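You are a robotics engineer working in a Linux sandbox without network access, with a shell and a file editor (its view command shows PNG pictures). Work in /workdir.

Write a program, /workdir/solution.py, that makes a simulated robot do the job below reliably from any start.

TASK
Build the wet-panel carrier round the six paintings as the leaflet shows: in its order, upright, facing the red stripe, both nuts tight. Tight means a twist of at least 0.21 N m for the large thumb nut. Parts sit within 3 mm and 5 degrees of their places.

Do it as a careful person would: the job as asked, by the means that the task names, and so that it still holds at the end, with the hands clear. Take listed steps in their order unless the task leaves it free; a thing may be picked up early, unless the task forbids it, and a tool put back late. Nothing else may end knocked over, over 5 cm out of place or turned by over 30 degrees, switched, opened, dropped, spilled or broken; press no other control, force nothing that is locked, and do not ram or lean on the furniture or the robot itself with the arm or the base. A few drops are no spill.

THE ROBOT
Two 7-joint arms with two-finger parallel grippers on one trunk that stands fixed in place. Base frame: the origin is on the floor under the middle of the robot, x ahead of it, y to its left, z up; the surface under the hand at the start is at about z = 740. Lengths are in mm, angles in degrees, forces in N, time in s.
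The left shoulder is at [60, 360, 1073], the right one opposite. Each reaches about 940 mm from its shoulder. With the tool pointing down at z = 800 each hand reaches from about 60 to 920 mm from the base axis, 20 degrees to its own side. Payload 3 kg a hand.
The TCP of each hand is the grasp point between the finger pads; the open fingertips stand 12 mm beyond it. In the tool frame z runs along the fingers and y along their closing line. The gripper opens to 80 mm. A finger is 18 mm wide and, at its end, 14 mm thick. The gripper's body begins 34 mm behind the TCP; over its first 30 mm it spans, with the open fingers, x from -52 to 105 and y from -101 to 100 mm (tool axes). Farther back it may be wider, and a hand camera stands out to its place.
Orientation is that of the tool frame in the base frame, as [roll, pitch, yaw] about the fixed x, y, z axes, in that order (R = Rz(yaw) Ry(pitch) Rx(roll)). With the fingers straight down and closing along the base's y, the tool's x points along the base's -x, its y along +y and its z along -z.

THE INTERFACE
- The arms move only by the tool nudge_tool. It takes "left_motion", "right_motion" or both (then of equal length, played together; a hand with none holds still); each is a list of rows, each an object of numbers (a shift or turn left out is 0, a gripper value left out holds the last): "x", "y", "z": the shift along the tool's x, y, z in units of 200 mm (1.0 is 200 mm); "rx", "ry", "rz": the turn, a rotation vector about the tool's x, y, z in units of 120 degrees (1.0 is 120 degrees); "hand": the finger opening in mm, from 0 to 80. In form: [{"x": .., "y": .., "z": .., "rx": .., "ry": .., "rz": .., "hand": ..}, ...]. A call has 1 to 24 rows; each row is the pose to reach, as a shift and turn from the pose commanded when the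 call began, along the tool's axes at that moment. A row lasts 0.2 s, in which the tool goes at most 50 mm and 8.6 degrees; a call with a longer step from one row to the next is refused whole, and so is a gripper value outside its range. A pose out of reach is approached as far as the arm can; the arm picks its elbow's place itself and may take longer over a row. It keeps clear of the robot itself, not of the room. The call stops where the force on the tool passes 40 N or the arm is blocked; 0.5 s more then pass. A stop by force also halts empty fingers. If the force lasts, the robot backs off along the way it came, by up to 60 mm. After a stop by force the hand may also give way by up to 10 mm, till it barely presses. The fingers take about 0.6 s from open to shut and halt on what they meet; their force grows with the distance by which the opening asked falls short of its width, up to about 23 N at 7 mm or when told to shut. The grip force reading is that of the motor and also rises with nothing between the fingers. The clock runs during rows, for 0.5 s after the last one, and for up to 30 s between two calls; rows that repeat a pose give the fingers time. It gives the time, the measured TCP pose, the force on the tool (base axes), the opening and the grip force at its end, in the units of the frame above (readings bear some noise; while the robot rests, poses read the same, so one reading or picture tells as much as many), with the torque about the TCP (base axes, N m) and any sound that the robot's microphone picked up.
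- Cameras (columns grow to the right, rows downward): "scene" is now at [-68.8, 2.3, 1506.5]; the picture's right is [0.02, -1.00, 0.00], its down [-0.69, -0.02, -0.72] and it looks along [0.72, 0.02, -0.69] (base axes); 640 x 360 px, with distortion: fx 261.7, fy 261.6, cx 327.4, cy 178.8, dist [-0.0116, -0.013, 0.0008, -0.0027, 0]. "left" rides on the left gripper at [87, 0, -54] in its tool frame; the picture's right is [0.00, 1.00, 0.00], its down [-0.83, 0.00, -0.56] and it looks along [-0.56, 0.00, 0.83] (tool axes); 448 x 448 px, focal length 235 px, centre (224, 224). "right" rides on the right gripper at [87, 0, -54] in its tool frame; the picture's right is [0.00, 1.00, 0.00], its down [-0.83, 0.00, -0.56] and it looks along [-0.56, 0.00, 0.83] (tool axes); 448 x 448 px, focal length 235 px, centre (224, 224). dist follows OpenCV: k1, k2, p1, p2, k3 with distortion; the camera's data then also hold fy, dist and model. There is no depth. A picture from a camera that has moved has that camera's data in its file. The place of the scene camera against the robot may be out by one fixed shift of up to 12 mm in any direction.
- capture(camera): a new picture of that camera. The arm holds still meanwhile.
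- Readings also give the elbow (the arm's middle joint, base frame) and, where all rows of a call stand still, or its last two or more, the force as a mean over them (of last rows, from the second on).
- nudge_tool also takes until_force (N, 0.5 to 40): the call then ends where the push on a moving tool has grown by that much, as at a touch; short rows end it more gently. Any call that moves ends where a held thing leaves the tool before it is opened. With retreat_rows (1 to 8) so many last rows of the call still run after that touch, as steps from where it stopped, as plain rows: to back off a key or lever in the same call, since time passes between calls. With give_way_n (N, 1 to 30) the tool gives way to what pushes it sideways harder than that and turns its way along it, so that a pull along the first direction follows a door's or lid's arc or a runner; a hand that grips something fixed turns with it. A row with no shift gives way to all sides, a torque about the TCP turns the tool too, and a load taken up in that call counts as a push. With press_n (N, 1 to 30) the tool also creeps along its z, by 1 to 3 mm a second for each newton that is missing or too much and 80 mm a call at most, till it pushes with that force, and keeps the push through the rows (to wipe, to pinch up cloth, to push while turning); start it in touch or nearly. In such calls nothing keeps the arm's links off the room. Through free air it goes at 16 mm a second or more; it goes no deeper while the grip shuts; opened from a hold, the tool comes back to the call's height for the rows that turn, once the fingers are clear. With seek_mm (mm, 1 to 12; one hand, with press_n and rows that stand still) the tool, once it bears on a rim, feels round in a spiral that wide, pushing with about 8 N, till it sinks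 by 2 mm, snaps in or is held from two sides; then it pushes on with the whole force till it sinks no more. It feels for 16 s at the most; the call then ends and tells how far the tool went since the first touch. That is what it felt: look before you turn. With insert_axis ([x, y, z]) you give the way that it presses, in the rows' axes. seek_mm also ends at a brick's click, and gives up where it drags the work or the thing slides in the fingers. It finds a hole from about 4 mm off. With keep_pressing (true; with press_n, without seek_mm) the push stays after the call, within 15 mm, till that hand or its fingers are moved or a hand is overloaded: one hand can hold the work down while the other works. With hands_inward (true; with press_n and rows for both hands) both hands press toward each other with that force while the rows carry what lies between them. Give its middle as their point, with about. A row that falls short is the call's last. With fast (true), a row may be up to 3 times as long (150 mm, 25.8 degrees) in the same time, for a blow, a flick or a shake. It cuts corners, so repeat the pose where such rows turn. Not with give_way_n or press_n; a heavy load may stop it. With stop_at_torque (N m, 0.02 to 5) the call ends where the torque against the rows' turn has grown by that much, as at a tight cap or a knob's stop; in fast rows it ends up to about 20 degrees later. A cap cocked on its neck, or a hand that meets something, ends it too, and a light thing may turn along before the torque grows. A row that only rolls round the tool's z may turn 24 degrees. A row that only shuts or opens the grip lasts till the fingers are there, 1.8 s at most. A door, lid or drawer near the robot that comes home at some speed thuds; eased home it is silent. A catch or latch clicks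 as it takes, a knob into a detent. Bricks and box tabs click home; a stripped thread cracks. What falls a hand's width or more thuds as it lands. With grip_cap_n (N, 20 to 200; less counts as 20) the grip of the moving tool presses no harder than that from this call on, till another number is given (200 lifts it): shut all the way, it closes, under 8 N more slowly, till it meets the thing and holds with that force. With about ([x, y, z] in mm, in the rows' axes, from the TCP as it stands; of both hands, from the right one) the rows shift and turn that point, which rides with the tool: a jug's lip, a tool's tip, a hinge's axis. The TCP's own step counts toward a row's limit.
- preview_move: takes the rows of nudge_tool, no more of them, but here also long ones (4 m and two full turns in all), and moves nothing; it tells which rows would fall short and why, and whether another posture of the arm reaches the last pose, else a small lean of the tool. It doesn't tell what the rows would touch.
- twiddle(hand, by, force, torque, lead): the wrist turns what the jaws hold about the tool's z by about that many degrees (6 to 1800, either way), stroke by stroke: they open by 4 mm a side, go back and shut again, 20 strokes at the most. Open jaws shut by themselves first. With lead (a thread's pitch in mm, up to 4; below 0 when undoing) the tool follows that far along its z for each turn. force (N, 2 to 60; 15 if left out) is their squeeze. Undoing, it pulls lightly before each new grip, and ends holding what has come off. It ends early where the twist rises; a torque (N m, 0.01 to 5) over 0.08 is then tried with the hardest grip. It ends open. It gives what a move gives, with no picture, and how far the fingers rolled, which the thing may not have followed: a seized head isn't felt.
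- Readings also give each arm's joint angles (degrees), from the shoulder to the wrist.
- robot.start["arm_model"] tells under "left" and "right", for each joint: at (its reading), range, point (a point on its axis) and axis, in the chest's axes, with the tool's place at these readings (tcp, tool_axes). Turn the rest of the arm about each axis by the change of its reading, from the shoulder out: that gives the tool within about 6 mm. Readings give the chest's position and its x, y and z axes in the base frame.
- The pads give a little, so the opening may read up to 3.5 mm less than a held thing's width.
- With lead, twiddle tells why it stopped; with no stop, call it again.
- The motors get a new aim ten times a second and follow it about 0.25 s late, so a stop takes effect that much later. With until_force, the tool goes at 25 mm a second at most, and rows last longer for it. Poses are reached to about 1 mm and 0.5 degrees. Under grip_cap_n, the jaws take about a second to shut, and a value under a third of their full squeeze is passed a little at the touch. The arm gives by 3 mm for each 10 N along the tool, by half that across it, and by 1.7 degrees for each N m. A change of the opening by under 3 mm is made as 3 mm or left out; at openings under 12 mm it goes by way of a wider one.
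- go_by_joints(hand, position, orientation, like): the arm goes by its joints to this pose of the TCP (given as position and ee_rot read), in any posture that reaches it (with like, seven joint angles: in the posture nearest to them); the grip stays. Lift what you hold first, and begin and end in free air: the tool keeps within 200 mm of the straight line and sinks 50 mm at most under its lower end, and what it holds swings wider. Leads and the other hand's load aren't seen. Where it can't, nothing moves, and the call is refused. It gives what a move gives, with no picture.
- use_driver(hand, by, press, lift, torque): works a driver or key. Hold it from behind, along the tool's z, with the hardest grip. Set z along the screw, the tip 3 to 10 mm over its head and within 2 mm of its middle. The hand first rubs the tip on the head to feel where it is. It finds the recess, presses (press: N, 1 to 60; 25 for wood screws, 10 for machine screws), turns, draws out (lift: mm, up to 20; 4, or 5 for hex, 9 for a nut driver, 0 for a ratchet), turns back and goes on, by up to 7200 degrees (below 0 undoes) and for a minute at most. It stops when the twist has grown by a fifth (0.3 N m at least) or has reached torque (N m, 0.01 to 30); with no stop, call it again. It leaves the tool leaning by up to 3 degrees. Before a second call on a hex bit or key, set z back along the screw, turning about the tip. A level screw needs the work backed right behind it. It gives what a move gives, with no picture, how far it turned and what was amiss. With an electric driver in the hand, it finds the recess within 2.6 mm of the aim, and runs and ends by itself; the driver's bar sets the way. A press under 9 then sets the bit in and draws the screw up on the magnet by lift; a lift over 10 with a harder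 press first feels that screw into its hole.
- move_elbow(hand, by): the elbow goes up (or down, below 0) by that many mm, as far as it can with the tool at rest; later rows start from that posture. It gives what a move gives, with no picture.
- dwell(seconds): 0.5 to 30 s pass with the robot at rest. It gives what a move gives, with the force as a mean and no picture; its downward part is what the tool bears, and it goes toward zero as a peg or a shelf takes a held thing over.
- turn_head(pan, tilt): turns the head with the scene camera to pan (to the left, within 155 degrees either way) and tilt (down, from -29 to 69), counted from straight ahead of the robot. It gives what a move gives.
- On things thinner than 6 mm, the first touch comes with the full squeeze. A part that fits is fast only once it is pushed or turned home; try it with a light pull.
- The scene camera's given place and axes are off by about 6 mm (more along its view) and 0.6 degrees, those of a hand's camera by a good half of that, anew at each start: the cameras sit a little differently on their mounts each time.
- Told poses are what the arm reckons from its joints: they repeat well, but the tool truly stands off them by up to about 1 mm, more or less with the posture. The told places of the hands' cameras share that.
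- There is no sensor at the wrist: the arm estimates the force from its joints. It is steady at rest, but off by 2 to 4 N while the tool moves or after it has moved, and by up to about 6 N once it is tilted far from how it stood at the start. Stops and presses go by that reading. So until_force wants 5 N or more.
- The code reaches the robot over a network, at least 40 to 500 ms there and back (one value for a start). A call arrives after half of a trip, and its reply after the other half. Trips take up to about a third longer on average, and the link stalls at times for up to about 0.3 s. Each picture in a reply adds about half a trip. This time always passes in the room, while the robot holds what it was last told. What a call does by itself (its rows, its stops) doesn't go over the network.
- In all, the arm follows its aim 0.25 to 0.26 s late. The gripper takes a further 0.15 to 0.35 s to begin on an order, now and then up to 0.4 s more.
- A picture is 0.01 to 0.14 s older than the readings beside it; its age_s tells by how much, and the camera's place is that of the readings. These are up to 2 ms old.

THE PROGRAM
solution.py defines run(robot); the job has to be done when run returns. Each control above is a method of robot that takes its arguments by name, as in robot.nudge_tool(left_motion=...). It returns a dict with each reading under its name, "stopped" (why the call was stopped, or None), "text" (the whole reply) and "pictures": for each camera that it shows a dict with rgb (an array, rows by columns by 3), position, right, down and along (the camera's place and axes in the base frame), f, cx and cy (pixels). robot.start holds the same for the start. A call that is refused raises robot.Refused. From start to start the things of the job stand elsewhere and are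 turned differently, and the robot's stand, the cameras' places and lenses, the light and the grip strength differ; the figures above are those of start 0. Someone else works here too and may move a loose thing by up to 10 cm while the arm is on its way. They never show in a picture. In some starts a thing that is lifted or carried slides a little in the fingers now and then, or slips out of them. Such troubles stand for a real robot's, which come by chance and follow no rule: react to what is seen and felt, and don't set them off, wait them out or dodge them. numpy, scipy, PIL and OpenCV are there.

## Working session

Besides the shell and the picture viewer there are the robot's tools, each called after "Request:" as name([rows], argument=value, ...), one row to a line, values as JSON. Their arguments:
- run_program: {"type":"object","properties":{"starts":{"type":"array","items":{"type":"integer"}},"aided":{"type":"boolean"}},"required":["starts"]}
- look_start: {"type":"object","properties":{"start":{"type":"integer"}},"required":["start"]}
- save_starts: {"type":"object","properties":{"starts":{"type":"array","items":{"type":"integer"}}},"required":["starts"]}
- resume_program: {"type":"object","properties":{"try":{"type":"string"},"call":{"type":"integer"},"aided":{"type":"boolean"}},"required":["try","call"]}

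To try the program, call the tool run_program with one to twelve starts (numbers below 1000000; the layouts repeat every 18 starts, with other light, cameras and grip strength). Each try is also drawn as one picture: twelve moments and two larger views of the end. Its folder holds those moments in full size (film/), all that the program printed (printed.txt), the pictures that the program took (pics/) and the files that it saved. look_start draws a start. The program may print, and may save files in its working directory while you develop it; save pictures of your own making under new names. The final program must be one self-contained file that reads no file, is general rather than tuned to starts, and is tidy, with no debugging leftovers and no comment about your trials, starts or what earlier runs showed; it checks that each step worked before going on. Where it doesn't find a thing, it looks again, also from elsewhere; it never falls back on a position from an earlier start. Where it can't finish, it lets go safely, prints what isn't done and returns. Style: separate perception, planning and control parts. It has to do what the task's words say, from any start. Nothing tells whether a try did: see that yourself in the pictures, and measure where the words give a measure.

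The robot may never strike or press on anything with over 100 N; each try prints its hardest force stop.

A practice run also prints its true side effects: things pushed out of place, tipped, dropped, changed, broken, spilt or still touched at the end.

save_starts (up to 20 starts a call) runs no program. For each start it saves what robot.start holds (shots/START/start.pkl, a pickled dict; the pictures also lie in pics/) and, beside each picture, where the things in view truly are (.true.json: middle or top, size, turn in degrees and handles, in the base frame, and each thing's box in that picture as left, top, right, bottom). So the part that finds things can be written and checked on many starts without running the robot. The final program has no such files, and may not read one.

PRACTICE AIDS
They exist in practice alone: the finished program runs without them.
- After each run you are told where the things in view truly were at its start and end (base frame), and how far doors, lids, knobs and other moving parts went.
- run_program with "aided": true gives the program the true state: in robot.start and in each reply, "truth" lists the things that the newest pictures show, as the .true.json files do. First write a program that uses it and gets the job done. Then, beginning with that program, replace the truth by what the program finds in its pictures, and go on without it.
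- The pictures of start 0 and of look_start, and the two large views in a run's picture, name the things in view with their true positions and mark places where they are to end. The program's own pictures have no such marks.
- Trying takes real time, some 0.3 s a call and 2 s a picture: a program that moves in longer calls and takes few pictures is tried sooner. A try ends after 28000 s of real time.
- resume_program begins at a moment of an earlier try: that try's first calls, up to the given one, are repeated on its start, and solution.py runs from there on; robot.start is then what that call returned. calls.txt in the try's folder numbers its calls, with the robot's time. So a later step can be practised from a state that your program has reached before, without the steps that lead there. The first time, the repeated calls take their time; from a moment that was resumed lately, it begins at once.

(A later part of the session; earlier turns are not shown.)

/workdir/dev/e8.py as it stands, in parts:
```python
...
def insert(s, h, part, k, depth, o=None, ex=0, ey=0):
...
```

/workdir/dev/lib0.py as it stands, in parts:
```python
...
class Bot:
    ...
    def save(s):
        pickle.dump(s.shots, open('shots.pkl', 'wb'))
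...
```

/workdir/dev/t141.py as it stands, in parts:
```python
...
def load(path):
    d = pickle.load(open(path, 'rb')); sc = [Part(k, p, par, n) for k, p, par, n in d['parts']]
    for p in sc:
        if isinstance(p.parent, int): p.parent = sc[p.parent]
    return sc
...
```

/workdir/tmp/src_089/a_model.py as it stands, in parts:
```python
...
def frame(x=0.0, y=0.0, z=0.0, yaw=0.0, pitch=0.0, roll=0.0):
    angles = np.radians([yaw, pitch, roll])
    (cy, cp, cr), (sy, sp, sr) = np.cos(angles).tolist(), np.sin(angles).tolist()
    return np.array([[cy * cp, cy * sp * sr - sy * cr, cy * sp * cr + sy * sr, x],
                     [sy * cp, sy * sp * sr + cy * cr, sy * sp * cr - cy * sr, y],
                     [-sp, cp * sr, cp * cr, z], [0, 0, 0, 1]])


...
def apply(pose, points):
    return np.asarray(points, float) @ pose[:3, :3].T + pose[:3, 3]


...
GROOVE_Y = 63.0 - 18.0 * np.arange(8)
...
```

Request:
run_program(starts=[270,271,272,273,274,275,276,277,278,279,280,281])

```text
start 270: the program ran to its end; ended at 1869 s after 1052 calls; force stops 0; side effects: none; picture: runs/089_start270/film.png
truly, at the start (base frame, mm): carrier floor middle [806.0, 86.0, 816.0], turned 127.0 degrees; grooved end wall middle [729.0, 466.0, 805.0], turned -104.0 degrees; plywood guard middle [673.0, 336.0, 763.0], turned -91.0 degrees; grooved end wall middle [711.0, -326.0, 805.0], turned 100.0 degrees; plywood guard middle [729.0, -160.0, 763.0], turned -104.0 degrees; landscape painting middle [826.0, -184.0, 795.0], turned -104.0 degrees; landscape painting middle [713.0, 335.0, 795.0], turned -91.0 degrees; landscape painting middle [884.0, -199.0, 795.0], turned -104.0 degrees; landscape painting middle [833.0, 334.0, 795.0], turned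 -91.0 degrees; landscape painting middle [767.0, -170.0, 795.0], turned -104.0 degrees; landscape painting middle [773.0, 335.0, 795.0], turned -91.0 degrees; clamping bar middle [611.0, 39.0, 746.0], turned 90.0 degrees; carrying handle middle [596.0, 371.0, 767.0], turned 81.0 degrees; large thumb nut middle [584.0, -196.0, 747.0], turned 55.0 degrees; large thumb nut middle [599.0, -294.0, 747.0], turned -66.0 degrees; mortised block middle [711.0, -326.0, 748.0], turned -80.0 degrees
truly, at the end (base frame, mm): carrier floor middle [669.0, 53.0, 816.0], turned 151.0 degrees; grooved end wall middle [737.0, 16.0, 804.0], turned 151.0 degrees; plywood guard middle [638.0, -2.0, 773.0], turned 151.0 degrees; grooved end wall middle [600.0, 91.0, 804.0], turned -29.0 degrees; landscape painting middle [647.0, 13.0, 805.0], turned 151.0 degrees; landscape painting middle [656.0, 29.0, 805.0], turned 151.0 degrees; landscape painting middle [682.0, 76.0, 805.0], turned 151.0 degrees; landscape painting middle [691.0, 92.0, 805.0], turned 151.0 degrees; clamping bar middle [668.0, 53.0, 865.0], turned 151.0 degrees; carrying handle middle [669.0, 53.0, 898.0], turned 151.0 degrees; large thumb nut middle [757.0, 5.0, 884.0], turned 150.0 degrees; large thumb nut middle [580.0, 102.0, 884.0], turned 65.0 degrees
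Trouble: the right hand was stopped on its way
The carrier is built and both nuts are tight.

start 271: the program ran to its end; ended at 1408 s after 787 calls; force stops 0; side effects: none; picture: runs/089_start271/film.png
truly, at the start (base frame, mm): carrier floor middle [658.0, 95.0, 816.0], turned 97.0 degrees; grooved end wall middle [660.0, 536.0, 805.0], turned -95.0 degrees; plywood guard middle [646.0, 385.0, 763.0], turned -85.0 degrees; grooved end wall middle [753.0, -344.0, 805.0], turned 73.0 degrees; plywood guard middle [559.0, -164.0, 763.0], turned -98.0 degrees; landscape painting middle [658.0, -178.0, 795.0], turned -98.0 degrees; landscape painting middle [686.0, 389.0, 795.0], turned -85.0 degrees; landscape painting middle [717.0, -185.0, 795.0], turned -98.0 degrees; landscape painting middle [805.0, 399.0, 795.0], turned -85.0 degrees; landscape painting middle [598.0, -170.0, 795.0], turned -98.0 degrees; landscape painting middle [745.0, 394.0, 795.0], turned -85.0 degrees; clamping bar middle [481.0, 116.0, 746.0], turned 78.0 degrees; carrying handle middle [501.0, 411.0, 767.0], turned -71.0 degrees; large thumb nut middle [830.0, 113.0, 747.0], turned -69.0 degrees; large thumb nut middle [820.0, -162.0, 747.0], turned 163.0 degrees; slotted drying block middle [726.0, 392.0, 750.0], turned -85.0 degrees
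truly, at the end (base frame, mm): carrier floor middle [656.0, 92.0, 816.0], turned 95.0 degrees; grooved end wall middle [649.0, 170.0, 804.0], turned -85.0 degrees; plywood guard middle [593.0, 87.0, 773.0], turned 95.0 degrees; grooved end wall middle [663.0, 14.0, 804.0], turned 95.0 degrees; landscape painting middle [612.0, 88.0, 805.0], turned 95.0 degrees; landscape painting middle [629.0, 89.0, 805.0], turned 95.0 degrees; landscape painting middle [648.0, 90.0, 805.0], turned 95.0 degrees; landscape painting middle [683.0, 95.0, 805.0], turned 95.0 degrees; landscape painting middle [701.0, 96.0, 805.0], turned 95.0 degrees; clamping bar middle [655.0, 92.0, 865.0], turned 95.0 degrees; carrying handle middle [656.0, 92.0, 898.0], turned -85.0 degrees; large thumb nut middle [647.0, 193.0, 884.0], turned 11.0 degrees; large thumb nut middle [665.0, -8.0, 884.0], turned -169.0 degrees
The carrier is built and both nuts are tight.

start 272: the program ran to its end; ended at 1569 s after 922 calls; force stops 0; side effects: none; picture: runs/089_start272/film.png
truly, at the start (base frame, mm): carrier floor middle [723.0, 98.0, 816.0], turned -75.0 degrees; grooved end wall middle [749.0, 513.0, 805.0], turned -84.0 degrees; plywood guard middle [646.0, 388.0, 763.0], turned -96.0 degrees; grooved end wall middle [795.0, -314.0, 805.0], turned 79.0 degrees; plywood guard middle [651.0, -197.0, 763.0], turned -64.0 degrees; landscape painting middle [741.0, -153.0, 795.0], turned -64.0 degrees; landscape painting middle [686.0, 384.0, 795.0], turned -96.0 degrees; landscape painting middle [795.0, -127.0, 795.0], turned -64.0 degrees; landscape painting middle [805.0, 371.0, 795.0], turned -96.0 degrees; landscape painting middle [687.0, -179.0,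 795.0], turned -64.0 degrees; landscape painting middle [745.0, 377.0, 795.0], turned -96.0 degrees; clamping bar middle [561.0, 181.0, 746.0], turned -96.0 degrees; carrying handle middle [536.0, 543.0, 767.0], turned 96.0 degrees; large thumb nut middle [514.0, 10.0, 747.0], turned 165.0 degrees; large thumb nut middle [647.0, -348.0, 747.0], turned 27.0 degrees; slotted drying block middle [723.0, -162.0, 750.0], turned -64.0 degrees
truly, at the end (base frame, mm): carrier floor middle [660.0, 72.0, 816.0], turned -100.0 degrees; grooved end wall middle [647.0, -5.0, 804.0], turned 80.0 degrees; plywood guard middle [598.0, 83.0, 773.0], turned -100.0 degrees; grooved end wall middle [673.0, 149.0, 804.0], turned -100.0 degrees; landscape painting middle [704.0, 65.0, 805.0], turned -100.0 degrees; landscape painting middle [687.0, 68.0, 805.0], turned -100.0 degrees; landscape painting middle [651.0, 74.0, 805.0], turned -100.0 degrees; landscape painting middle [634.0, 76.0, 805.0], turned -99.0 degrees; landscape painting middle [616.0, 79.0, 805.0], turned -100.0 degrees; clamping bar middle [661.0, 72.0, 865.0], turned 80.0 degrees; carrying handle middle [661.0, 71.0, 898.0], turned -100.0 degrees; large thumb nut middle [677.0, 172.0, 884.0], turned 23.0 degrees; large thumb nut middle [643.0, -27.0, 884.0], turned -60.0 degrees
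The carrier is built and both nuts are tight.

start 273: the program ran to its end; ended at 1549 s after 862 calls; force stops 0; side effects: none; picture: runs/089_start273/film.png
truly, at the start (base frame, mm): carrier floor middle [631.0, 11.0, 816.0], turned 9.0 degrees; grooved end wall middle [589.0, 406.0, 805.0], turned -77.0 degrees; plywood guard middle [553.0, 224.0, 763.0], turned -81.0 degrees; grooved end wall middle [513.0, -439.0, 805.0], turned 66.0 degrees; plywood guard middle [567.0, -238.0, 763.0], turned -81.0 degrees; landscape painting middle [666.0, -222.0, 795.0], turned -81.0 degrees; landscape painting middle [593.0, 230.0, 795.0], turned -81.0 degrees; landscape painting middle [725.0, -213.0, 795.0], turned -81.0 degrees; landscape painting middle [712.0, 248.0, 795.0], turned -81.0 degrees; landscape painting middle [607.0, -232.0, 795.0], turned -81.0 degrees; landscape painting middle [652.0, 239.0, 795.0], turned -81.0 degrees; clamping bar middle [433.0, -4.0, 746.0], turned -92.0 degrees; carrying handle middle [471.0, 300.0, 767.0], turned 88.0 degrees; large thumb nut middle [508.0, -143.0, 747.0], turned 0.0 degrees; large thumb nut middle [629.0, -510.0, 747.0], turned 38.0 degrees; slotted drying block middle [633.0, 236.0, 750.0], turned -81.0 degrees
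truly, at the end (base frame, mm): carrier floor middle [651.0, 11.0, 816.0], turned 8.0 degrees; grooved end wall middle [727.0, 21.0, 804.0], turned -172.0 degrees; grooved end wall middle [573.0, 1.0, 804.0], turned 8.0 degrees; plywood guard middle [659.0, -52.0, 773.0], turned 8.0 degrees; landscape painting middle [644.0, 55.0, 805.0], turned 8.0 degrees; landscape painting middle [647.0, 37.0, 805.0], turned 8.0 degrees; landscape painting middle [654.0, -16.0, 805.0], turned 7.0 degrees; landscape painting middle [657.0, -33.0, 805.0], turned 7.0 degrees; clamping bar middle [650.0, 11.0, 865.0], turned -173.0 degrees; carrying handle middle [651.0, 12.0, 898.0], turned 8.0 degrees; large thumb nut middle [751.0, 24.0, 884.0], turned 57.0 degrees; large thumb nut middle [550.0, -2.0, 884.0], turned -4.0 degrees; mortised block middle [513.0, -440.0, 748.0], turned -114.0 degrees
The carrier is built and both nuts are tight.

start 274: the program ran to its end; ended at 1586 s after 880 calls; force stops 0; side effects: none; picture: runs/089_start274/film.png
truly, at the start (base frame, mm): carrier floor middle [781.0, 146.0, 816.0], turned -102.0 degrees; grooved end wall middle [711.0, 580.0, 805.0], turned -113.0 degrees; plywood guard middle [682.0, 405.0, 763.0], turned -74.0 degrees; grooved end wall middle [777.0, -272.0, 805.0], turned 87.0 degrees; plywood guard middle [606.0, -149.0, 763.0], turned -70.0 degrees; landscape painting middle [700.0, -114.0, 795.0], turned -70.0 degrees; landscape painting middle [720.0, 416.0, 795.0], turned -74.0 degrees; landscape painting middle [756.0, -94.0, 795.0], turned -70.0 degrees; landscape painting middle [835.0, 449.0, 795.0], turned -74.0 degrees; landscape painting middle [643.0, -135.0, 795.0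], turned -70.0 degrees; landscape painting middle [778.0, 433.0, 795.0], turned -74.0 degrees; clamping bar middle [549.0, 131.0, 746.0], turned 90.0 degrees; carrying handle middle [485.0, 363.0, 767.0], turned -88.0 degrees; large thumb nut middle [638.0, 179.0, 747.0], turned -124.0 degrees; slotted drying block middle [681.0, -121.0, 750.0], turned -70.0 degrees; mortised block middle [777.0, -272.0, 748.0], turned -93.0 degrees
truly, at the end (base frame, mm): carrier floor middle [645.0, 140.0, 816.0], turned -145.0 degrees; grooved end wall middle [709.0, 186.0, 804.0], turned -145.0 degrees; grooved end wall middle [582.0, 95.0, 804.0], turned 35.0 degrees; plywood guard middle [609.0, 192.0, 773.0], turned -144.0 degrees; landscape painting middle [672.0, 104.0, 805.0], turned -144.0 degrees; landscape painting middle [662.0, 118.0, 805.0], turned -144.0 degrees; landscape painting middle [641.0, 148.0, 805.0], turned -144.0 degrees; landscape painting middle [629.0, 163.0, 805.0], turned -144.0 degrees; landscape painting middle [620.0, 178.0, 805.0], turned -145.0 degrees; clamping bar middle [646.0, 140.0, 865.0], turned 35.0 degrees; carrying handle middle [645.0, 140.0, 898.0], turned 35.0 degrees; large thumb nut middle [728.0, 199.0, 884.0], turned 5.0 degrees; large thumb nut middle [563.0, 82.0, 884.0], turned -51.0 degrees
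The carrier is built and both nuts are tight.

start 275: the program ran to its end; ended at 2110 s after 1070 calls; force stops 0; side effects: none; picture: runs/089_start275/film.png
truly, at the start (base frame, mm): carrier floor middle [729.0, 33.0, 816.0], turned -177.0 degrees; grooved end wall middle [694.0, 482.0, 805.0], turned -97.0 degrees; plywood guard middle [674.0, 332.0, 763.0], turned -93.0 degrees; grooved end wall middle [806.0, -361.0, 805.0], turned 92.0 degrees; plywood guard middle [748.0, -196.0, 763.0], turned -86.0 degrees; landscape painting middle [847.0, -189.0, 795.0], turned -86.0 degrees; landscape painting middle [714.0, 330.0, 795.0], turned -93.0 degrees; landscape painting middle [907.0, -184.0, 795.0], turned -86.0 degrees; landscape painting middle [834.0, 323.0, 795.0], turned -93.0 degrees; landscape painting middle [788.0, -193.0, 795.0], turned -86.0 degrees; landscape painting middle [774.0, 326.0, 795.0], turned -93.0 degrees; clamping bar middle [520.0, -121.0, 746.0], turned -77.0 degrees; carrying handle middle [615.0, 281.0, 767.0], turned -93.0 degrees; large thumb nut middle [549.0, 183.0, 747.0], turned -10.0 degrees; large thumb nut middle [542.0, 76.0, 747.0], turned -165.0 degrees; slotted drying block middle [754.0, 328.0, 750.0], turned -93.0 degrees
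truly, at the end (base frame, mm): carrier floor middle [687.0, 62.0, 816.0], turned -179.0 degrees; grooved end wall middle [765.0, 63.0, 804.0], turned -179.0 degrees; grooved end wall middle [609.0, 61.0, 804.0], turned 1.0 degrees; plywood guard middle [686.0, 125.0, 773.0], turned -179.0 degrees; landscape painting middle [688.0, 18.0, 805.0], turned -179.0 degrees; landscape painting middle [686.0, 35.0, 805.0], turned -179.0 degrees; landscape painting middle [686.0, 89.0, 805.0], turned -179.0 degrees; landscape painting middle [685.0, 107.0, 805.0], turned -179.0 degrees; clamping bar middle [687.0, 62.0, 865.0], turned 1.0 degrees; carrying handle middle [687.0, 62.0, 898.0], turned 1.0 degrees; large thumb nut middle [788.0, 63.0, 884.0], turned -66.0 degrees; large thumb nut middle [586.0, 61.0, 884.0], turned 104.0 degrees
Trouble: the left hand was stopped on its way
Trouble: the right hand was stopped on its way
Trouble: the nut has slid toward the fingertips
Trouble: a nut doesn't run down
The carrier is built and both nuts are tight.

start 276: the program ran to its end; ended at 1793 s after 941 calls; force stops 0; side effects: none; picture: runs/089_start276/film.png
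truly, at the start (base frame, mm): carrier floor middle [642.0, 29.0, 816.0], turned 4.0 degrees; grooved end wall middle [632.0, 439.0, 805.0], turned -54.0 degrees; plywood guard middle [687.0, 234.0, 763.0], turned -100.0 degrees; grooved end wall middle [702.0, -440.0, 805.0], turned 100.0 degrees; plywood guard middle [472.0, -198.0, 763.0], turned -97.0 degrees; landscape painting middle [571.0, -209.0, 795.0], turned -97.0 degrees; landscape painting middle [727.0, 228.0, 795.0], turned -100.0 degrees; landscape painting middle [631.0, -216.0, 795.0], turned -97.0 degrees; landscape painting middle [845.0, 208.0, 795.0], turned -100.0 degrees; landscape painting middle [512.0, -202.0, 795.0], turned -97.0 degrees; landscape painting middle [786.0, 218.0, 795.0], turned -100.0 degrees; clamping bar middle [450.0, 63.0, 746.0], turned -91.0 degrees; carrying handle middle [511.0, 276.0, 767.0], turned 93.0 degrees; large thumb nut middle [583.0, -368.0, 747.0], turned 123.0 degrees; large thumb nut middle [814.0, -307.0, 747.0], turned -82.0 degrees; slotted drying block middle [552.0, -207.0, 750.0], turned -97.0 degrees
truly, at the end (base frame, mm): carrier floor middle [640.0, -4.0, 816.0], turned -8.0 degrees; grooved end wall middle [563.0, 7.0, 804.0], turned -8.0 degrees; grooved end wall middle [718.0, -15.0, 804.0], turned 172.0 degrees; plywood guard middle [631.0, -67.0, 773.0], turned 172.0 degrees; landscape painting middle [647.0, 40.0, 805.0], turned -8.0 degrees; landscape painting middle [644.0, 23.0, 805.0], turned -8.0 degrees; landscape painting middle [636.0, -31.0, 805.0], turned -8.0 degrees; landscape painting middle [634.0, -49.0, 805.0], turned -8.0 degrees; clamping bar middle [640.0, -4.0, 865.0], turned 172.0 degrees; carrying handle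 middle [641.0, -5.0, 898.0], turned -8.0 degrees; large thumb nut middle [540.0, 11.0, 884.0], turned 11.0 degrees; large thumb nut middle [740.0, -18.0, 884.0], turned -38.0 degrees
Trouble: the right hand was stopped on its way
The carrier is built and both nuts are tight.

start 277: the program ran to its end; ended at 1628 s after 896 calls; force stops 0; side effects: none; picture: runs/089_start277/film.png
truly, at the start (base frame, mm): carrier floor middle [737.0, 54.0, 816.0], turned -173.0 degrees; grooved end wall middle [713.0, 529.0, 805.0], turned -89.0 degrees; plywood guard middle [730.0, 319.0, 763.0], turned -59.0 degrees; grooved end wall middle [661.0, -354.0, 805.0], turned 111.0 degrees; plywood guard middle [681.0, -185.0, 763.0], turned -90.0 degrees; landscape painting middle [781.0, -184.0, 795.0], turned -90.0 degrees; landscape painting middle [764.0, 339.0, 795.0], turned -59.0 degrees; landscape painting middle [841.0, -184.0, 795.0], turned -90.0 degrees; landscape painting middle [867.0, 401.0, 795.0], turned -59.0 degrees; landscape painting middle [721.0, -184.0, 795.0], turned -90.0 degrees; landscape painting middle [816.0, 370.0, 795.0], turned -59.0 degrees; clamping bar middle [560.0, 100.0, 746.0], turned -90.0 degrees; carrying handle middle [497.0, 198.0, 767.0], turned 95.0 degrees; large thumb nut middle [577.0, -146.0, 747.0], turned 17.0 degrees; large thumb nut middle [492.0, -283.0, 747.0], turned -7.0 degrees; mortised block middle [661.0, -354.0, 748.0], turned -69.0 degrees
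truly, at the end (base frame, mm): carrier floor middle [658.0, 25.0, 816.0], turned -173.0 degrees; grooved end wall middle [736.0, 34.0, 804.0], turned -173.0 degrees; grooved end wall middle [581.0, 15.0, 804.0], turned 7.0 degrees; landscape painting middle [663.0, -20.0, 805.0], turned -173.0 degrees; landscape painting middle [661.0, -3.0, 805.0], turned -173.0 degrees; landscape painting middle [655.0, 52.0, 805.0], turned -173.0 degrees; landscape painting middle [653.0, 69.0, 805.0], turned -173.0 degrees; clamping bar middle [658.0, 25.0, 865.0], turned 7.0 degrees; carrying handle middle [658.0, 25.0, 898.0], turned -173.0 degrees; large thumb nut middle [759.0, 37.0, 884.0], turned 142.0 degrees; large thumb nut middle [558.0, 13.0, 884.0], turned -124.0 degrees
The carrier is built and both nuts are tight.

start 278: the program ran to its end; ended at 1706 s after 911 calls; force stops 0; side effects: none; picture: runs/089_start278/film.png
truly, at the start (base frame, mm): carrier floor middle [798.0, 53.0, 816.0], turned -175.0 degrees; grooved end wall middle [734.0, 507.0, 805.0], turned -107.0 degrees; plywood guard middle [684.0, 339.0, 763.0], turned -94.0 degrees; grooved end wall middle [706.0, -345.0, 805.0], turned 65.0 degrees; plywood guard middle [729.0, -156.0, 763.0], turned -88.0 degrees; landscape painting middle [829.0, -152.0, 795.0], turned -88.0 degrees; landscape painting middle [724.0, 336.0, 795.0], turned -94.0 degrees; landscape painting middle [889.0, -150.0, 795.0], turned -88.0 degrees; landscape painting middle [844.0, 327.0, 795.0], turned -94.0 degrees; landscape painting middle [769.0, -154.0, 795.0], turned -88.0 degrees; landscape painting middle [784.0, 332.0, 795.0], turned -94.0 degrees; clamping bar middle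 [563.0, 143.0, 746.0], turned -106.0 degrees; carrying handle middle [583.0, 481.0, 767.0], turned 88.0 degrees; large thumb nut middle [469.0, 74.0, 747.0], turned -99.0 degrees; large thumb nut middle [511.0, -41.0, 747.0], turned -62.0 degrees; mortised block middle [706.0, -345.0, 748.0], turned -115.0 degrees
truly, at the end (base frame, mm): carrier floor middle [695.0, 57.0, 816.0], turned -165.0 degrees; grooved end wall middle [770.0, 77.0, 804.0], turned -165.0 degrees; grooved end wall middle [619.0, 38.0, 804.0], turned 15.0 degrees; landscape painting middle [706.0, 14.0, 805.0], turned -165.0 degrees; landscape painting middle [701.0, 30.0, 805.0], turned -165.0 degrees; landscape painting middle [689.0, 83.0, 805.0], turned -165.0 degrees; landscape painting middle [682.0, 100.0, 805.0], turned -166.0 degrees; clamping bar middle [695.0, 57.0, 865.0], turned 15.0 degrees; carrying handle middle [695.0, 58.0, 898.0], turned -165.0 degrees; large thumb nut middle [792.0, 83.0, 884.0], turned 5.0 degrees; large thumb nut middle [597.0, 31.0, 884.0], turned -170.0 degrees
The carrier is built and both nuts are tight.

start 279: the program ran to its end; ended at 1687 s after 870 calls; force stops 0; side effects: none; picture: runs/089_start279/film.png
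truly, at the start (base frame, mm): carrier floor middle [662.0, 31.0, 816.0], turned -91.0 degrees; grooved end wall middle [565.0, 448.0, 805.0], turned -97.0 degrees; plywood guard middle [529.0, 310.0, 763.0], turned -102.0 degrees; grooved end wall middle [575.0, -429.0, 805.0], turned 72.0 degrees; plywood guard middle [564.0, -289.0, 763.0], turned -77.0 degrees; landscape painting middle [661.0, -267.0, 795.0], turned -77.0 degrees; landscape painting middle [568.0, 301.0, 795.0], turned -102.0 degrees; landscape painting middle [720.0, -253.0, 795.0], turned -77.0 degrees; landscape painting middle [685.0, 276.0, 795.0], turned -102.0 degrees; landscape painting middle [603.0, -280.0, 795.0], turned -77.0 degrees; landscape painting middle [627.0, 289.0, 795.0], turned -102.0 degrees; clamping bar middle [491.0, -45.0, 746.0], turned 111.0 degrees; carrying handle middle [453.0, 239.0, 767.0], turned -88.0 degrees; large thumb nut middle [478.0, -205.0, 747.0], turned 178.0 degrees; large thumb nut middle [776.0, -386.0, 747.0], turned -111.0 degrees; slotted drying block middle [642.0, -271.0, 750.0], turned -77.0 degrees
truly, at the end (base frame, mm): carrier floor middle [665.0, 30.0, 816.0], turned -92.0 degrees; grooved end wall middle [668.0, 108.0, 804.0], turned -92.0 degrees; grooved end wall middle [662.0, -48.0, 804.0], turned 88.0 degrees; plywood guard middle [602.0, 32.0, 773.0], turned -92.0 degrees; landscape painting middle [710.0, 28.0, 805.0], turned -92.0 degrees; landscape painting middle [691.0, 28.0, 805.0], turned -92.0 degrees; landscape painting middle [656.0, 30.0, 805.0], turned -92.0 degrees; landscape painting middle [637.0, 30.0, 805.0], turned -92.0 degrees; landscape painting middle [620.0, 31.0, 805.0], turned -92.0 degrees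; clamping bar middle [665.0, 30.0, 865.0], turned -92.0 degrees; carrying handle middle [664.0, 30.0, 898.0], turned 88.0 degrees; large thumb nut middle [661.0, -71.0, 884.0], turned 152.0 degrees; large thumb nut middle [669.0, 131.0, 884.0], turned 108.0 degrees
Trouble: the nut isn't where it was
The carrier is built and both nuts are tight.

start 280: the program ran to its end; ended at 1561 s after 889 calls; force stops 0; side effects: none; picture: runs/089_start280/film.png
truly, at the start (base frame, mm): carrier floor middle [782.0, 219.0, 816.0], turned -83.0 degrees; grooved end wall middle [719.0, 607.0, 805.0], turned -92.0 degrees; plywood guard middle [647.0, 478.0, 763.0], turned -88.0 degrees; grooved end wall middle [882.0, -231.0, 805.0], turned 78.0 degrees; plywood guard middle [627.0, -95.0, 763.0], turned -79.0 degrees; landscape painting middle [725.0, -75.0, 795.0], turned -79.0 degrees; landscape painting middle [687.0, 480.0, 795.0], turned -88.0 degrees; landscape painting middle [784.0, -63.0, 795.0], turned -79.0 degrees; landscape painting middle [807.0, 484.0, 795.0], turned -88.0 degrees; landscape painting middle [666.0, -87.0, 795.0], turned -79.0 degrees; landscape painting middle [747.0, 482.0, 795.0], turned -88.0 degrees; clamping bar middle [609.0, 197.0, 746.0], turned -92.0 degrees; carrying handle middle [572.0, 450.0, 767.0], turned -103.0 degrees; large thumb nut middle [535.0, 273.0, 747.0], turned 49.0 degrees; large thumb nut middle [538.0, 207.0, 747.0], turned -26.0 degrees; slotted drying block middle [705.0, -79.0, 750.0], turned -79.0 degrees
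truly, at the end (base frame, mm): carrier floor middle [634.0, 142.0, 816.0], turned -124.0 degrees; grooved end wall middle [677.0, 207.0, 804.0], turned -124.0 degrees; plywood guard middle [581.0, 176.0, 773.0], turned -123.0 degrees; grooved end wall middle [591.0, 77.0, 804.0], turned 56.0 degrees; landscape painting middle [671.0, 117.0, 805.0], turned -123.0 degrees; landscape painting middle [656.0, 127.0, 805.0], turned -123.0 degrees; landscape painting middle [626.0, 146.0, 805.0], turned -123.0 degrees; landscape painting middle [611.0, 156.0, 805.0], turned -123.0 degrees; landscape painting middle [596.0, 167.0, 805.0], turned -123.0 degrees; clamping bar middle [634.0, 142.0, 865.0], turned -124.0 degrees; carrying handle middle [633.0, 142.0, 898.0], turned 56.0 degrees; large thumb nut middle [690.0, 226.0, 884.0], turned -158.0 degrees; large thumb nut middle [578.0, 57.0, 884.0], turned -28.0 degrees
The carrier is built and both nuts are tight.

start 281: the program ran to its end; ended at 1442 s after 800 calls; force stops 0; side effects: none; picture: runs/089_start281/film.png
truly, at the start (base frame, mm): carrier floor middle [709.0, 200.0, 816.0], turned -117.0 degrees; grooved end wall middle [747.0, 634.0, 805.0], turned -86.0 degrees; plywood guard middle [552.0, 476.0, 763.0], turned -86.0 degrees; grooved end wall middle [672.0, -232.0, 805.0], turned 78.0 degrees; plywood guard middle [665.0, -66.0, 763.0], turned -105.0 degrees; landscape painting middle [761.0, -92.0, 795.0], turned -105.0 degrees; landscape painting middle [592.0, 479.0, 795.0], turned -86.0 degrees; landscape painting middle [819.0, -108.0, 795.0], turned -105.0 degrees; landscape painting middle [712.0, 488.0, 795.0], turned -86.0 degrees; landscape painting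 middle [703.0, -77.0, 795.0], turned -105.0 degrees; landscape painting middle [652.0, 483.0, 795.0], turned -86.0 degrees; clamping bar middle [527.0, 147.0, 746.0], turned -97.0 degrees; carrying handle middle [435.0, 486.0, 767.0], turned -99.0 degrees; large thumb nut middle [451.0, -9.0, 747.0], turned -138.0 degrees; large thumb nut middle [454.0, 165.0, 747.0], turned -14.0 degrees; mortised block middle [672.0, -232.0, 748.0], turned -102.0 degrees
truly, at the end (base frame, mm): carrier floor middle [606.0, 152.0, 816.0], turned -117.0 degrees; grooved end wall middle [642.0, 221.0, 804.0], turned -118.0 degrees; grooved end wall middle [571.0, 83.0, 804.0], turned 63.0 degrees; plywood guard middle [550.0, 180.0, 773.0], turned -117.0 degrees; landscape painting middle [647.0, 132.0, 805.0], turned -117.0 degrees; landscape painting middle [631.0, 139.0, 805.0], turned -117.0 degrees; landscape painting middle [598.0, 156.0, 805.0], turned -117.0 degrees; landscape painting middle [582.0, 164.0, 805.0], turned -117.0 degrees; landscape painting middle [567.0, 173.0, 805.0], turned -117.0 degrees; clamping bar middle [606.0, 152.0, 865.0], turned 62.0 degrees; carrying handle middle [607.0, 152.0, 898.0], turned 62.0 degrees; large thumb nut middle [560.0, 62.0, 884.0], turned -161.0 degrees; large thumb nut middle [653.0, 241.0, 884.0], turned 151.0 degrees
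The carrier is built and both nuts are tight.
```

```bash
cd /workdir; ls runs/089_start270 runs/089_start270/film; sed -n 1,140p src/a_model.py | grep -n -A22 "^LEAFLET"; grep -n -B3 -A14 "^LEAFLET" src/*.py | head -60; ls dev | tr '\n' ' '
```

```text
runs/089_start270:
calls.txt
film
film.png
pics
printed.txt
solution.py

runs/089_start270/film:
00_0s.png
01_46s.png
02_125s.png
03_175s.png
04_278s.png
05_434s.png
06_665s.png
07_871s.png
08_1072s.png
09_1252s.png
10_1544s.png
11_1869s.png
src/e_planning.py-23-}
src/e_planning.py-24-
src/e_planning.py-25-# The leaflet's steps: the name of the part, and its places on the floor, each with the poses that fill it.
src/e_planning.py:26:LEAFLET = [("wall", [[frame(side * WALL_X, 0, FLOOR_TOP, 90 + 90 * side)] for side in (-1, 1)]),
src/e_planning.py-27-           ("guard", [[frame(0, y, FLOOR_TOP, turn) for turn in (0, 180)] for y in GROOVE_Y[[0, -1]]])]
src/e_planning.py:28:LEAFLET += [(colour + " painting", [[frame(0, y, FLOOR_TOP)]])
src/e_planning.py-29-            for colour, y in zip(("purple", "blue", "green", "yellow", "orange", "red"), GROOVE_Y[1:])]
src/e_planning.py:30:LEAFLET += [("bar", [[frame(0, 0, BAR_SEAT, turn) for turn in (0, 180)]]),
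src/e_planning.py-31-            ("handle", [[frame(0, 0, HANDLE_SEAT, turn) for turn in (0, 180)]]),
src/e_planning.py-32-            ("nut", [[frame(side * ROD_X, 0, NUT_SEAT, turn) for turn in range(0, 360, 45)] for side in (-1, 1)])]
src/e_planning.py-33-
src/e_planning.py-34-
src/e_planning.py-35-def grip_list(ends, *ways):
src/e_planning.py-36-    """Grips from each end of a part. A way is a cost, a shift along the part, a height and a lean."""
src/e_planning.py-37-    return sorted((Grip(cost, end, frame(yaw=end) @ tool_pose(shift, 0, height, 0, lean))
src/e_planning.py-38-                   for end in ends for cost, shift, height, lean in ways), key=lambda grip: grip.cost)
src/e_planning.py-39-
src/e_planning.py-40-
src/e_planning.py-41-GRIPS = {
src/e_planning.py-42-    "wall": grip_list((90, -90), (0, -36, 88, 0), (1, -50, 88, 0), (2, 36, 88, 0), (3, -27, 107, 0), (4, -45, 100, 15)),
src/e_planning.py-43-    "guard": grip_list((0, 180), (0, -7, 22, -20), (1.5, 76, 33, -55), (2, 78, 35, -48), (3, 79, 38, -38)),
src/e_planning.py-44-    "painting": grip_list((0, 180), (0, 0, 80, 0), (1, -20, 80, 0)),
__pycache__ cont.py e1.py e10.py e11.py e12.py e13.py e14.py e15.py e16.py e17.py e18.py e19.py e2.py e3.py e4.py e5.py e50.py e51.py e52.py e53.py e6.py e60.py e61.py e62.py e63.py e7.py e70.py e71.py e72.py e73.py e74.py e75.py e76.py e77.py e8.py e9.py ed.py fall.py final.py h.py hd.py hs.py k1.py lg.sh lib0.py mk.sh mo.py mp.py n.sh nofasten.py ov.py par.sh r.sh sh.py sheet.py show.py sv.py t1.py t10.py t100.py t101.py t102.py t103.py t104.py t105.py t106.py t107.py t108.py t109.py t11.py t110.py t111.py t112.py t113.py t114.py t115.py t116.py t117.py t118.py t119.py t12.py t120.py t121.py t122.py t123.py t124.py t125.py t13.py t130.py t131.py t132.py t133.py t134.py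 t135.py t136.py t137.py t138.py t139.py t14.py t140.py t141.py t142.py t143.py t15.py t150.py t151.py t152.py t153.py t154.py t16.py t160.py t161.py t162.py t163.py t164.py t165.py t166.py t167.py t168.py t169.py t17.py t170.py t171.py t172.py t173.py t174.py t18.py t180.py t181.py t182.py t183.py t184.py t185.py t186.py t187.py t19.py t2.py t20.py t21.py t22.py t23.py t24.py t25.py t26.py t27.py t28.py t29.py t3.py t30.py t4.py t40.py t41.py t42.py t43.py t44.py t45.py t5.py t50.py t51.py t52.py t6.py t60.py t61.py t62.py t63.py t64.py t65.py t66.py t7.py t70.py t71.py t72.py t73.py t74.py t75.py t76.py t77.py t78.py t79.py t8.py t80.py t81.py t82.py t83.py t84.py t9.py t90.py t91.py t92.py t93.py truth.py two.sh x.py y.py 
```

View /workdir/runs/089_start275/film.png

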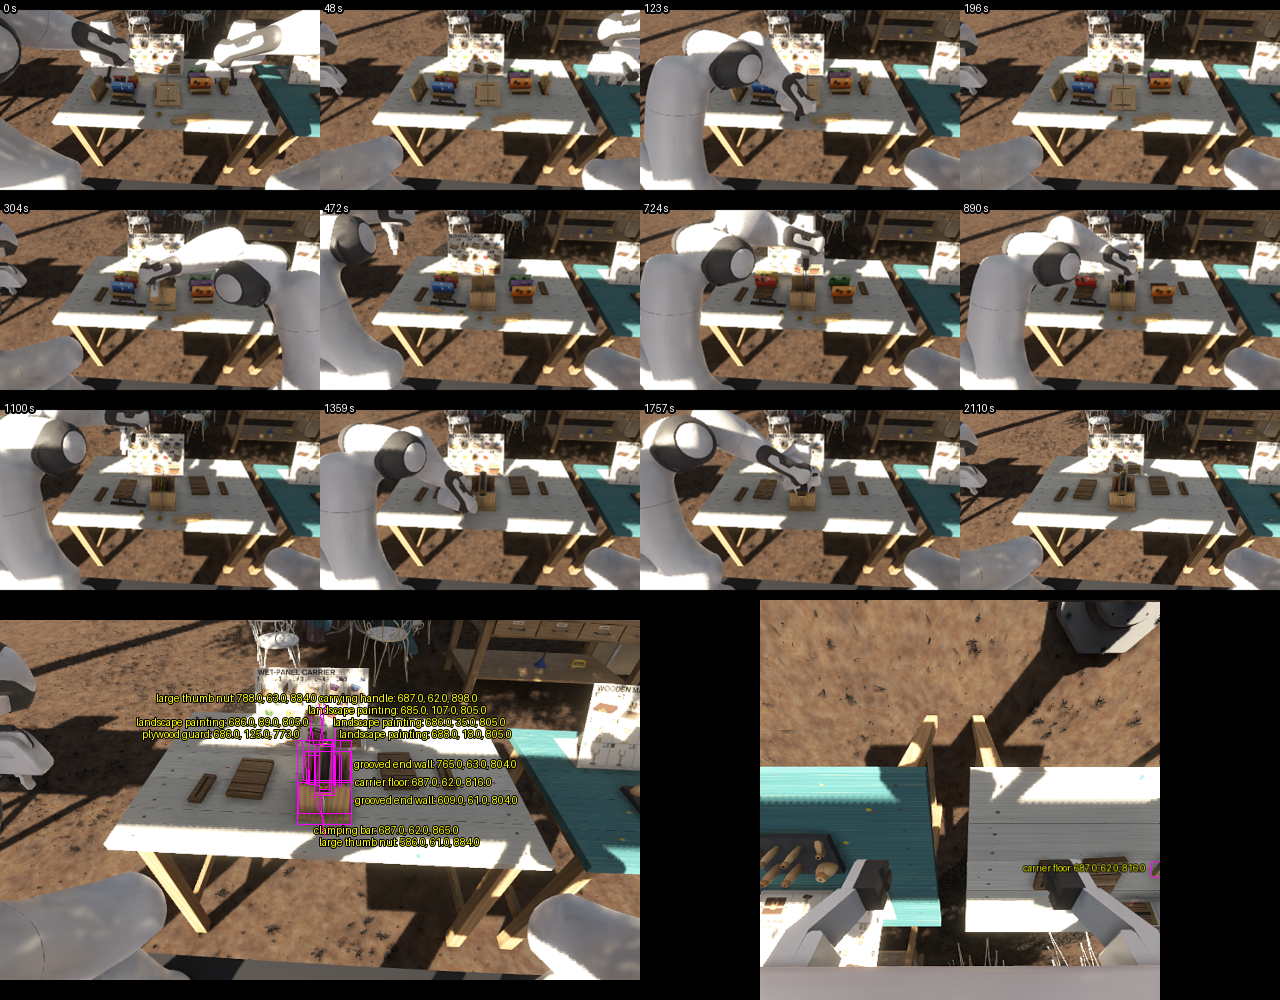

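```bash
cd /workdir/dev; cat > t188.py <<'EOF'
import numpy as np, re
E = {
270:"f 669 53 816 151;w 737 16 804 151;g 638 -2 773 151;w 600 91 804 -29;p 647 13 805 151;p 656 29 805 151;p 682 76 805 151;p 691 92 805 151;b 668 53 865 151;h 669 53 898 151;n 757 5 884 0;n 580 102 884 0",
271:"f 656 92 816 95;w 649 170 804 -85;g 593 87 773 95;w 663 14 804 95;p 612 88 805 95;p 629 89 805 95;p 648 90 805 95;p 683 95 805 95;p 701 96 805 95;b 655 92 865 95;h 656 92 898 -85;n 647 193 884 0;n 665 -8 884 0",
272:"f 660 72 816 -100;w 647 -5 804 80;g 598 83 773 -100;w 673 149 804 -100;p 704 65 805 -100;p 687 68 805 -100;p 651 74 805 -100;p 634 76 805 -99;p 616 79 805 -100;b 661 72 865 80;h 661 71 898 -100;n 677 172 884 0;n 643 -27 884 0",
273:"f 651 11 816 8;w 727 21 804 -172;w 573 1 804 8;g 659 -52 773 8;p 644 55 805 8;p 647 37 805 8;p 654 -16 805 7;p 657 -33 805 7;b 650 11 865 -173;h 651 12 898 8;n 751 24 884 0;n 550 -2 884 0",
274:"f 645 140 816 -145;w 709 186 804 -145;w 582 95 804 35;g 609 192 773 -144;p 672 104 805 -144;p 662 118 805 -144;p 641 148 805 -144;p 629 163 805 -144;p 620 178 805 -145;b 646 140 865 35;h 645 140 898 35;n 728 199 884 0;n 563 82 884 0",
275:"f 687 62 816 -179;w 765 63 804 -179;w 609 61 804 1;g 686 125 773 -179;p 688 18 805 -179;p 686 35 805 -179;p 686 89 805 -179;p 685 107 805 -179;b 687 62 865 1;h 687 62 898 1;n 788 63 884 0;n 586 61 884 0",
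276:"f 640 -4 816 -8;w 563 7 804 -8;w 718 -15 804 172;g 631 -67 773 172;p 647 40 805 -8;p 644 23 805 -8;p 636 -31 805 -8;p 634 -49 805 -8;b 640 -4 865 172;h 641 -5 898 -8;n 540 11 884 0;n 740 -18 884 0",
277:"f 658 25 816 -173;w 736 34 804 -173;w 581 15 804 7;p 663 -20 805 -173;p 661 -3 805 -173;p 655 52 805 -173;p 653 69 805 -173;b 658 25 865 7;h 658 25 898 -173;n 759 37 884 0;n 558 13 884 0",
278:"f 695 57 816 -165;w 770 77 804 -165;w 619 38 804 15;p 706 14 805 -165;p 701 30 805 -165;p 689 83 805 -165;p 682 100 805 -166;b 695 57 865 15;h 695 58 898 -165;n 792 83 884 0;n 597 31 884 0",
279:"f 665 30 816 -92;w 668 108 804 -92;w 662 -48 804 88;g 602 32 773 -92;p 710 28 805 -92;p 691 28 805 -92;p 656 30 805 -92;p 637 30 805 -92;p 620 31 805 -92;b 665 30 865 -92;h 664 30 898 88;n 661 -71 884 0;n 669 131 884 0",
280:"f 634 142 816 -124;w 677 207 804 -124;g 581 176 773 -123;w 591 77 804 56;p 671 117 805 -123;p 656 127 805 -123;p 626 146 805 -123;p 611 156 805 -123;p 596 167 805 -123;b 634 142 865 -124;h 633 142 898 56;n 690 226 884 0;n 578 57 884 0",
281:"f 606 152 816 -117;w 642 221 804 -118;w 571 83 804 63;g 550 180 773 -117;p 647 132 805 -117;p 631 139 805 -117;p 598 156 805 -117;p 582 164 805 -117;p 567 173 805 -117;b 606 152 865 62;h 607 152 898 62;n 560 62 884 0;n 653 241 884 0"}
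import sys; sys.path.insert(0,'/workdir'); import solution as S
for s,t in E.items():
    rows=[r.split() for r in t.split(';')]; f=np.array(rows[0][1:],float); a=np.radians(f[3]); R=np.array([[np.cos(a),np.sin(a)],[-np.sin(a),np.cos(a)]])
    worst=0; turn=0; ys=[]
    for k,*v in rows[1:]:
        v=np.array(v,float); x,y=R@(v[:2]-f[:2]); d=(v[3]-f[3]+180)%360-180
        if k=='w': m=np.hypot(abs(x)-S.WALL_X,y); turn=max(turn,abs((d-(180 if x>0 else 0)+180)%360-180))
        elif k in 'gp':
            m=np.hypot(x,np.abs(S.GROOVE_Y-y).min()); turn=max(turn,abs(d) if k=='p' else abs((d+90)%180-90))
            if k=='p': ys.append(int(np.abs(S.GROOVE_Y-y).argmin()))
        elif k=='n': m=np.hypot(abs(x)-S.ROD_X,y)
        else: m=np.hypot(x,y); turn=max(turn,abs((d+90)%180-90))
        worst=max(worst,m)
    print(s,'worst mm %.1f'%worst,'deg',turn,'grooves',ys)
EOF
python t188.py; head -3 ../runs/089_start270/calls.txt; ls ../runs/089_start270/pics | tail -4; ls ../runs/089_start270/pics | wc -l; grep -n "^def " h.py
```

```text
270 worst mm 1.2 deg 0 grooves [1, 2, 5, 6]
271 worst mm 1.6 deg 0 grooves [1, 2, 3, 5, 6]
272 worst mm 1.4 deg 1.0 grooves [1, 2, 4, 5, 6]
273 worst mm 1.4 deg 1.0 grooves [1, 2, 5, 6]
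274 worst mm 1.6 deg 1.0 grooves [1, 2, 4, 5, 6]
275 worst mm 1.5 deg 0 grooves [1, 2, 5, 6]
276 worst mm 1.4 deg 0 grooves [1, 2, 5, 6]
277 worst mm 1.2 deg 0 grooves [1, 2, 5, 6]
278 worst mm 1.5 deg 1.0 grooves [1, 2, 5, 6]
279 worst mm 1.4 deg 0 grooves [1, 2, 4, 5, 6]
280 worst mm 1.5 deg 1.0 grooves [1, 2, 4, 5, 6]
281 worst mm 1.5 deg 1.0 grooves [1, 2, 4, 5, 6]
1 3.6 s nudge_tool
2 7.0 s nudge_tool
3 8.8 s go_by_joints
919_left.json
919_left.png
957_left.json
957_left.png
318
5:def note(*a): pass
10:def tool_from(rd, h):
13:def load_shots(run, cams=None):
23:def scene_from_truth(T):
36:def overlay(view, scene, parts=None, scale=2, crop=None, found=True):
57:def mosaic(ims, out, cols=2, labels=None):
66:def desc(T):
70:def edge_report(views, scene, part, select, axis, tol=2.5, label=''):
86:def truth_scene(start):
90:def load_state(path, cams):
97:def plan_view(scene, extra=(), k=0.33, title=''):
113:def survey_run(i): return f'/workdir/runs/{33 if i < 9 else 34:03d}_start{i}'
115:def calibrated(i):
120:def scene(i):
130:def _attach(self, parent, tools=None):
134:def clean_views(run, calls, gaps=None, cams=None):
148:def assembled(pose, nuts=1):
155:def newcal(p, path='/runs/072_'):
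158:def cached_survey(run):
```

```bash
cd /workdir/dev; sed -n 13,65p h.py; sed -n 134,170p h.py; cat ../runs/089_start270/pics/957_left.json; echo; grep -n "twiddle" ../runs/089_start270/calls.txt | head -3; grep -n "^GROOVE_Y\|^PAINTING_HEIGHT\|^FLOOR_TOP" ../solution.py
```

```text
def load_shots(run, cams=None):
    cams = cams or {n: Camera(n) for n in ('left', 'right', 'scene')}
    S = pickle.load(open(f'{run}/shots.pkl', 'rb')); V = []
    for tag, cam, rep in S:
        rd = rep.get('readings')
        tools = {h: tool_from(rd, h) if rd else frame(0, 0, 3000) for h in HANDS}
        gaps = {h: rd[h + '_finger_gap'] if rd else 80 for h in HANDS}
        v = View(cams[cam], rep['pictures'][cam], tools, gaps); v.tag = tag; v.truth = rep.get('truth'); V.append(v)
    return V, cams

def scene_from_truth(T):
    kinds = {'carrier floor': 'floor', 'grooved end wall': 'wall', 'plywood guard': 'guard', 'landscape painting': 'painting', 'clamping bar': 'bar', 'carrying handle': 'handle', 'large thumb nut': 'nut'}
    out = []; seen = set()
    for t in T:
        key = (t['name'], tuple(t['centre']))
        if t['name'] not in kinds or key in seen: continue
        seen.add(key); k = kinds[t['name']]
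        z = t['foot_top_z'][0] + (TENON if k == 'wall' else 0)
        p = Part(k, frame(t['centre'][0], t['centre'][1], z, t['yaw'])); out.append(p)
        if k == 'wall': out.append(Part('stand', frame(t['centre'][0], t['centre'][1], TABLE, t['yaw'])))
        if k == 'guard': out.append(Part('rack', p.pose @ frame(0, -SLOT_Y[0], -SLOT_FLOOR)))
    return out

def overlay(view, scene, parts=None, scale=2, crop=None, found=True):
    im = np.clip(view.rgb, 0, 255).astype(np.uint8).copy()
    edge = cv2.Canny((view.free * 255).astype(np.uint8), 50, 100) > 0
    im[edge] = (255, 0, 255)
    im = cv2.resize(im, None, fx=scale, fy=scale, interpolation=cv2.INTER_CUBIC)
    parts = scene if parts is None else parts
    if parts:
        e = Edges(view, parts, scene, 3)
        if len(e.pixel):
            f, s = e.nearest(np.zeros(len(e.pixel)), 1.0)
            for p, n, ff, ss, w in zip(e.pixel, e.normal, f, s, e.weight):
                t = np.array([n[1], -n[0]]) * 2.0
                ok = ss > 0.4 and abs(ff) < 0.9
                col = (0, 255, 0) if ok else (255, 0, 0) if ss > 0.4 else (0, 0, 255)
                if w <= 0.151: col = (0, 255, 255)
                a, b = ((p - t + .5) * scale - .5) * 16, ((p + t + .5) * scale - .5) * 16
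                cv2.line(im, tuple(a.astype(int).tolist()), tuple(b.astype(int).tolist()), col, 1, cv2.LINE_AA, 4)
    if view.camera.name != 'scene': im = im[::-1, ::-1]
    if crop: im = im[crop[1] * scale:crop[3] * scale, crop[0] * scale:crop[2] * scale]
    return np.ascontiguousarray(im)

def mosaic(ims, out, cols=2, labels=None):
    h = max(i.shape[0] for i in ims); w = max(i.shape[1] for i in ims)
    M = np.zeros((h * ((len(ims) + cols - 1) // cols), w * cols, 3), np.uint8)
    for j, i in enumerate(ims):
        i = np.ascontiguousarray(i)
        if labels: cv2.putText(i, str(labels[j]), (4, 14), cv2.FONT_HERSHEY_SIMPLEX, 0.5, (255, 255, 0), 1, cv2.LINE_AA)
        M[h * (j // cols):h * (j // cols) + i.shape[0], w * (j % cols):w * (j % cols) + i.shape[1]] = i
    Image.fromarray(M).save(out)

def clean_views(run, calls, gaps=None, cams=None):
    """views of a clean run, by call number; the other hand counts as parked"""
    import json
    run = '/workdir/runs/' + run
    cams = cams or {n: Camera(n) for n in HANDS}
    caps = [int(l.split()[0]) for l in open(run + '/calls.txt') if 'capture' in l]
    F = sorted([f for f in glob.glob(run + '/pics/*.png') if not f.split('/')[-1].startswith('000')], key=lambda f: int(f.split('/')[-1].split('_')[0]))
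    M = dict(zip(caps, F)); V = []
    for k, c in enumerate(caps[:calls] if isinstance(calls, int) else calls):
        pic = json.load(open(M[c][:-3] + 'json')); pic['rgb'] = np.array(Image.open(M[c]).convert('RGB'))
        g = gaps[k] if gaps else 80
        V.append(View(cams[M[c].split('_')[-1][:-4]], pic, dict(PARK), {h: g for h in HANDS}))
    return V, cams

def assembled(pose, nuts=1):
    fl = Part('floor', pose); sc = [fl]
    for name, places in LEAFLET:
        kind = name.split()[-1]
        for seats in places[:nuts if kind == 'nut' else 9]: sc.append(Part(kind, seats[0], fl, name))
    return sc

def newcal(p, path='/runs/072_'):
    return CAMERA_MOUNT @ p @ inverse(CAMERA_MOUNT) if int(path.split('/runs/')[1][:3]) <= 72 else p

def cached_survey(run):
    d = pickle.load(open(f'/workdir/tmp/sv/{run}.pkl', 'rb'))
    V, cams = clean_views(run, 12)
    for k, (p, s) in d['cams'].items(): cams[k].pose, cams[k].slack = p, s
    sc = [Part(k, p, par, n) for k, p, par, n in d['parts']]
    for p in sc:
        if isinstance(p.parent, int): p.parent = sc[p.parent]
    return V, sc, d
{"position": [679.7, 47.8, 974.2], "right": [0.4727, 0.8813, -0.0027], "down": [0.7266, -0.388, 0.567], "along": [0.4986, -0.2701, -0.8238], "f": 234.8, "cx": 224.0, "cy": 224.0, "age_s": 0.04}
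780:780 1319.5 s twiddle
791:791 1375.7 s twiddle
802:802 1398.8 s twiddle
156:FLOOR_TOP = 15.0
160:GROOVE_Y = 63.0 - 18.0 * np.arange(8)
162:PAINTING_HEIGHT, GUARD_HEIGHT = 100.0, 36.0
```

```bash
cd /workdir/dev; cat > t189.py <<'EOF'
import io, contextlib, glob, json, sys, cv2, numpy as np
from PIL import Image
with contextlib.redirect_stdout(io.StringIO()): from t188 import E, S
ims=[]
for s,t in E.items():
    f=np.array(t.split(';')[0].split()[1:],float); F=S.frame(f[0],f[1],S.TABLE,f[3])
    files=sorted([p for p in glob.glob(f'/workdir/runs/089_start{s}/pics/*.png') if 'scene' not in p], key=lambda p:int(p.split('/')[-1].split('_')[0]))
    best=None
    for p in files[len(files)//2:]:
        c=json.load(open(p[:-3]+'json')); R=np.array([c['right'],c['down'],c['along']]); 
        def proj(P):
            q=(S.apply(F,P)-c['position'])@R.T; return np.stack([c['cx']+c['f']*q[...,0]/q[...,2],c['cy']+c['f']*q[...,1]/q[...,2]],-1),q[...,2]
        px,d=proj(np.array([[(x,y,115.) for x in range(-60,61,5)] for y in S.GROOVE_Y[1:7]]))
        if d.min()<30 or px.min()<5 or px.max()>443: continue
        rgb=np.array(Image.open(p).convert('RGB'))
        col=cv2.remap(rgb,px[...,0].astype('f4'),px[...,1].astype('f4'),1).astype(float)
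        sat=((col.max(2)-col.min(2))/(col.max(2)+30)).mean(1)
        var=col.mean(1).std(0).sum()
        score=sat.min()*var/d.mean()**.5
        if best is None or score>best[0]:
            X,Y=np.meshgrid(np.arange(-120,120,.75),np.arange(100,-100,-.75)); g,_=proj(np.stack([X,Y,np.full(X.shape,115.)],-1))
            w=cv2.remap(rgb,g[...,0].astype('f4'),g[...,1].astype('f4'),cv2.INTER_CUBIC)
            best=(score,w,p.split('/')[-1])
    w=(255*(best[1]/255.)**.75).astype('u1').copy(); cv2.putText(w,f'{s} {best[2]}',(4,14),0,.5,(255,255,0),1); ims.append(w)
Image.fromarray(np.vstack([np.hstack(ims[i:i+4]) for i in (0,4,8)])).save('/workdir/tmp/order089.png')
EOF
python t189.py
```

```text
(no output)
```

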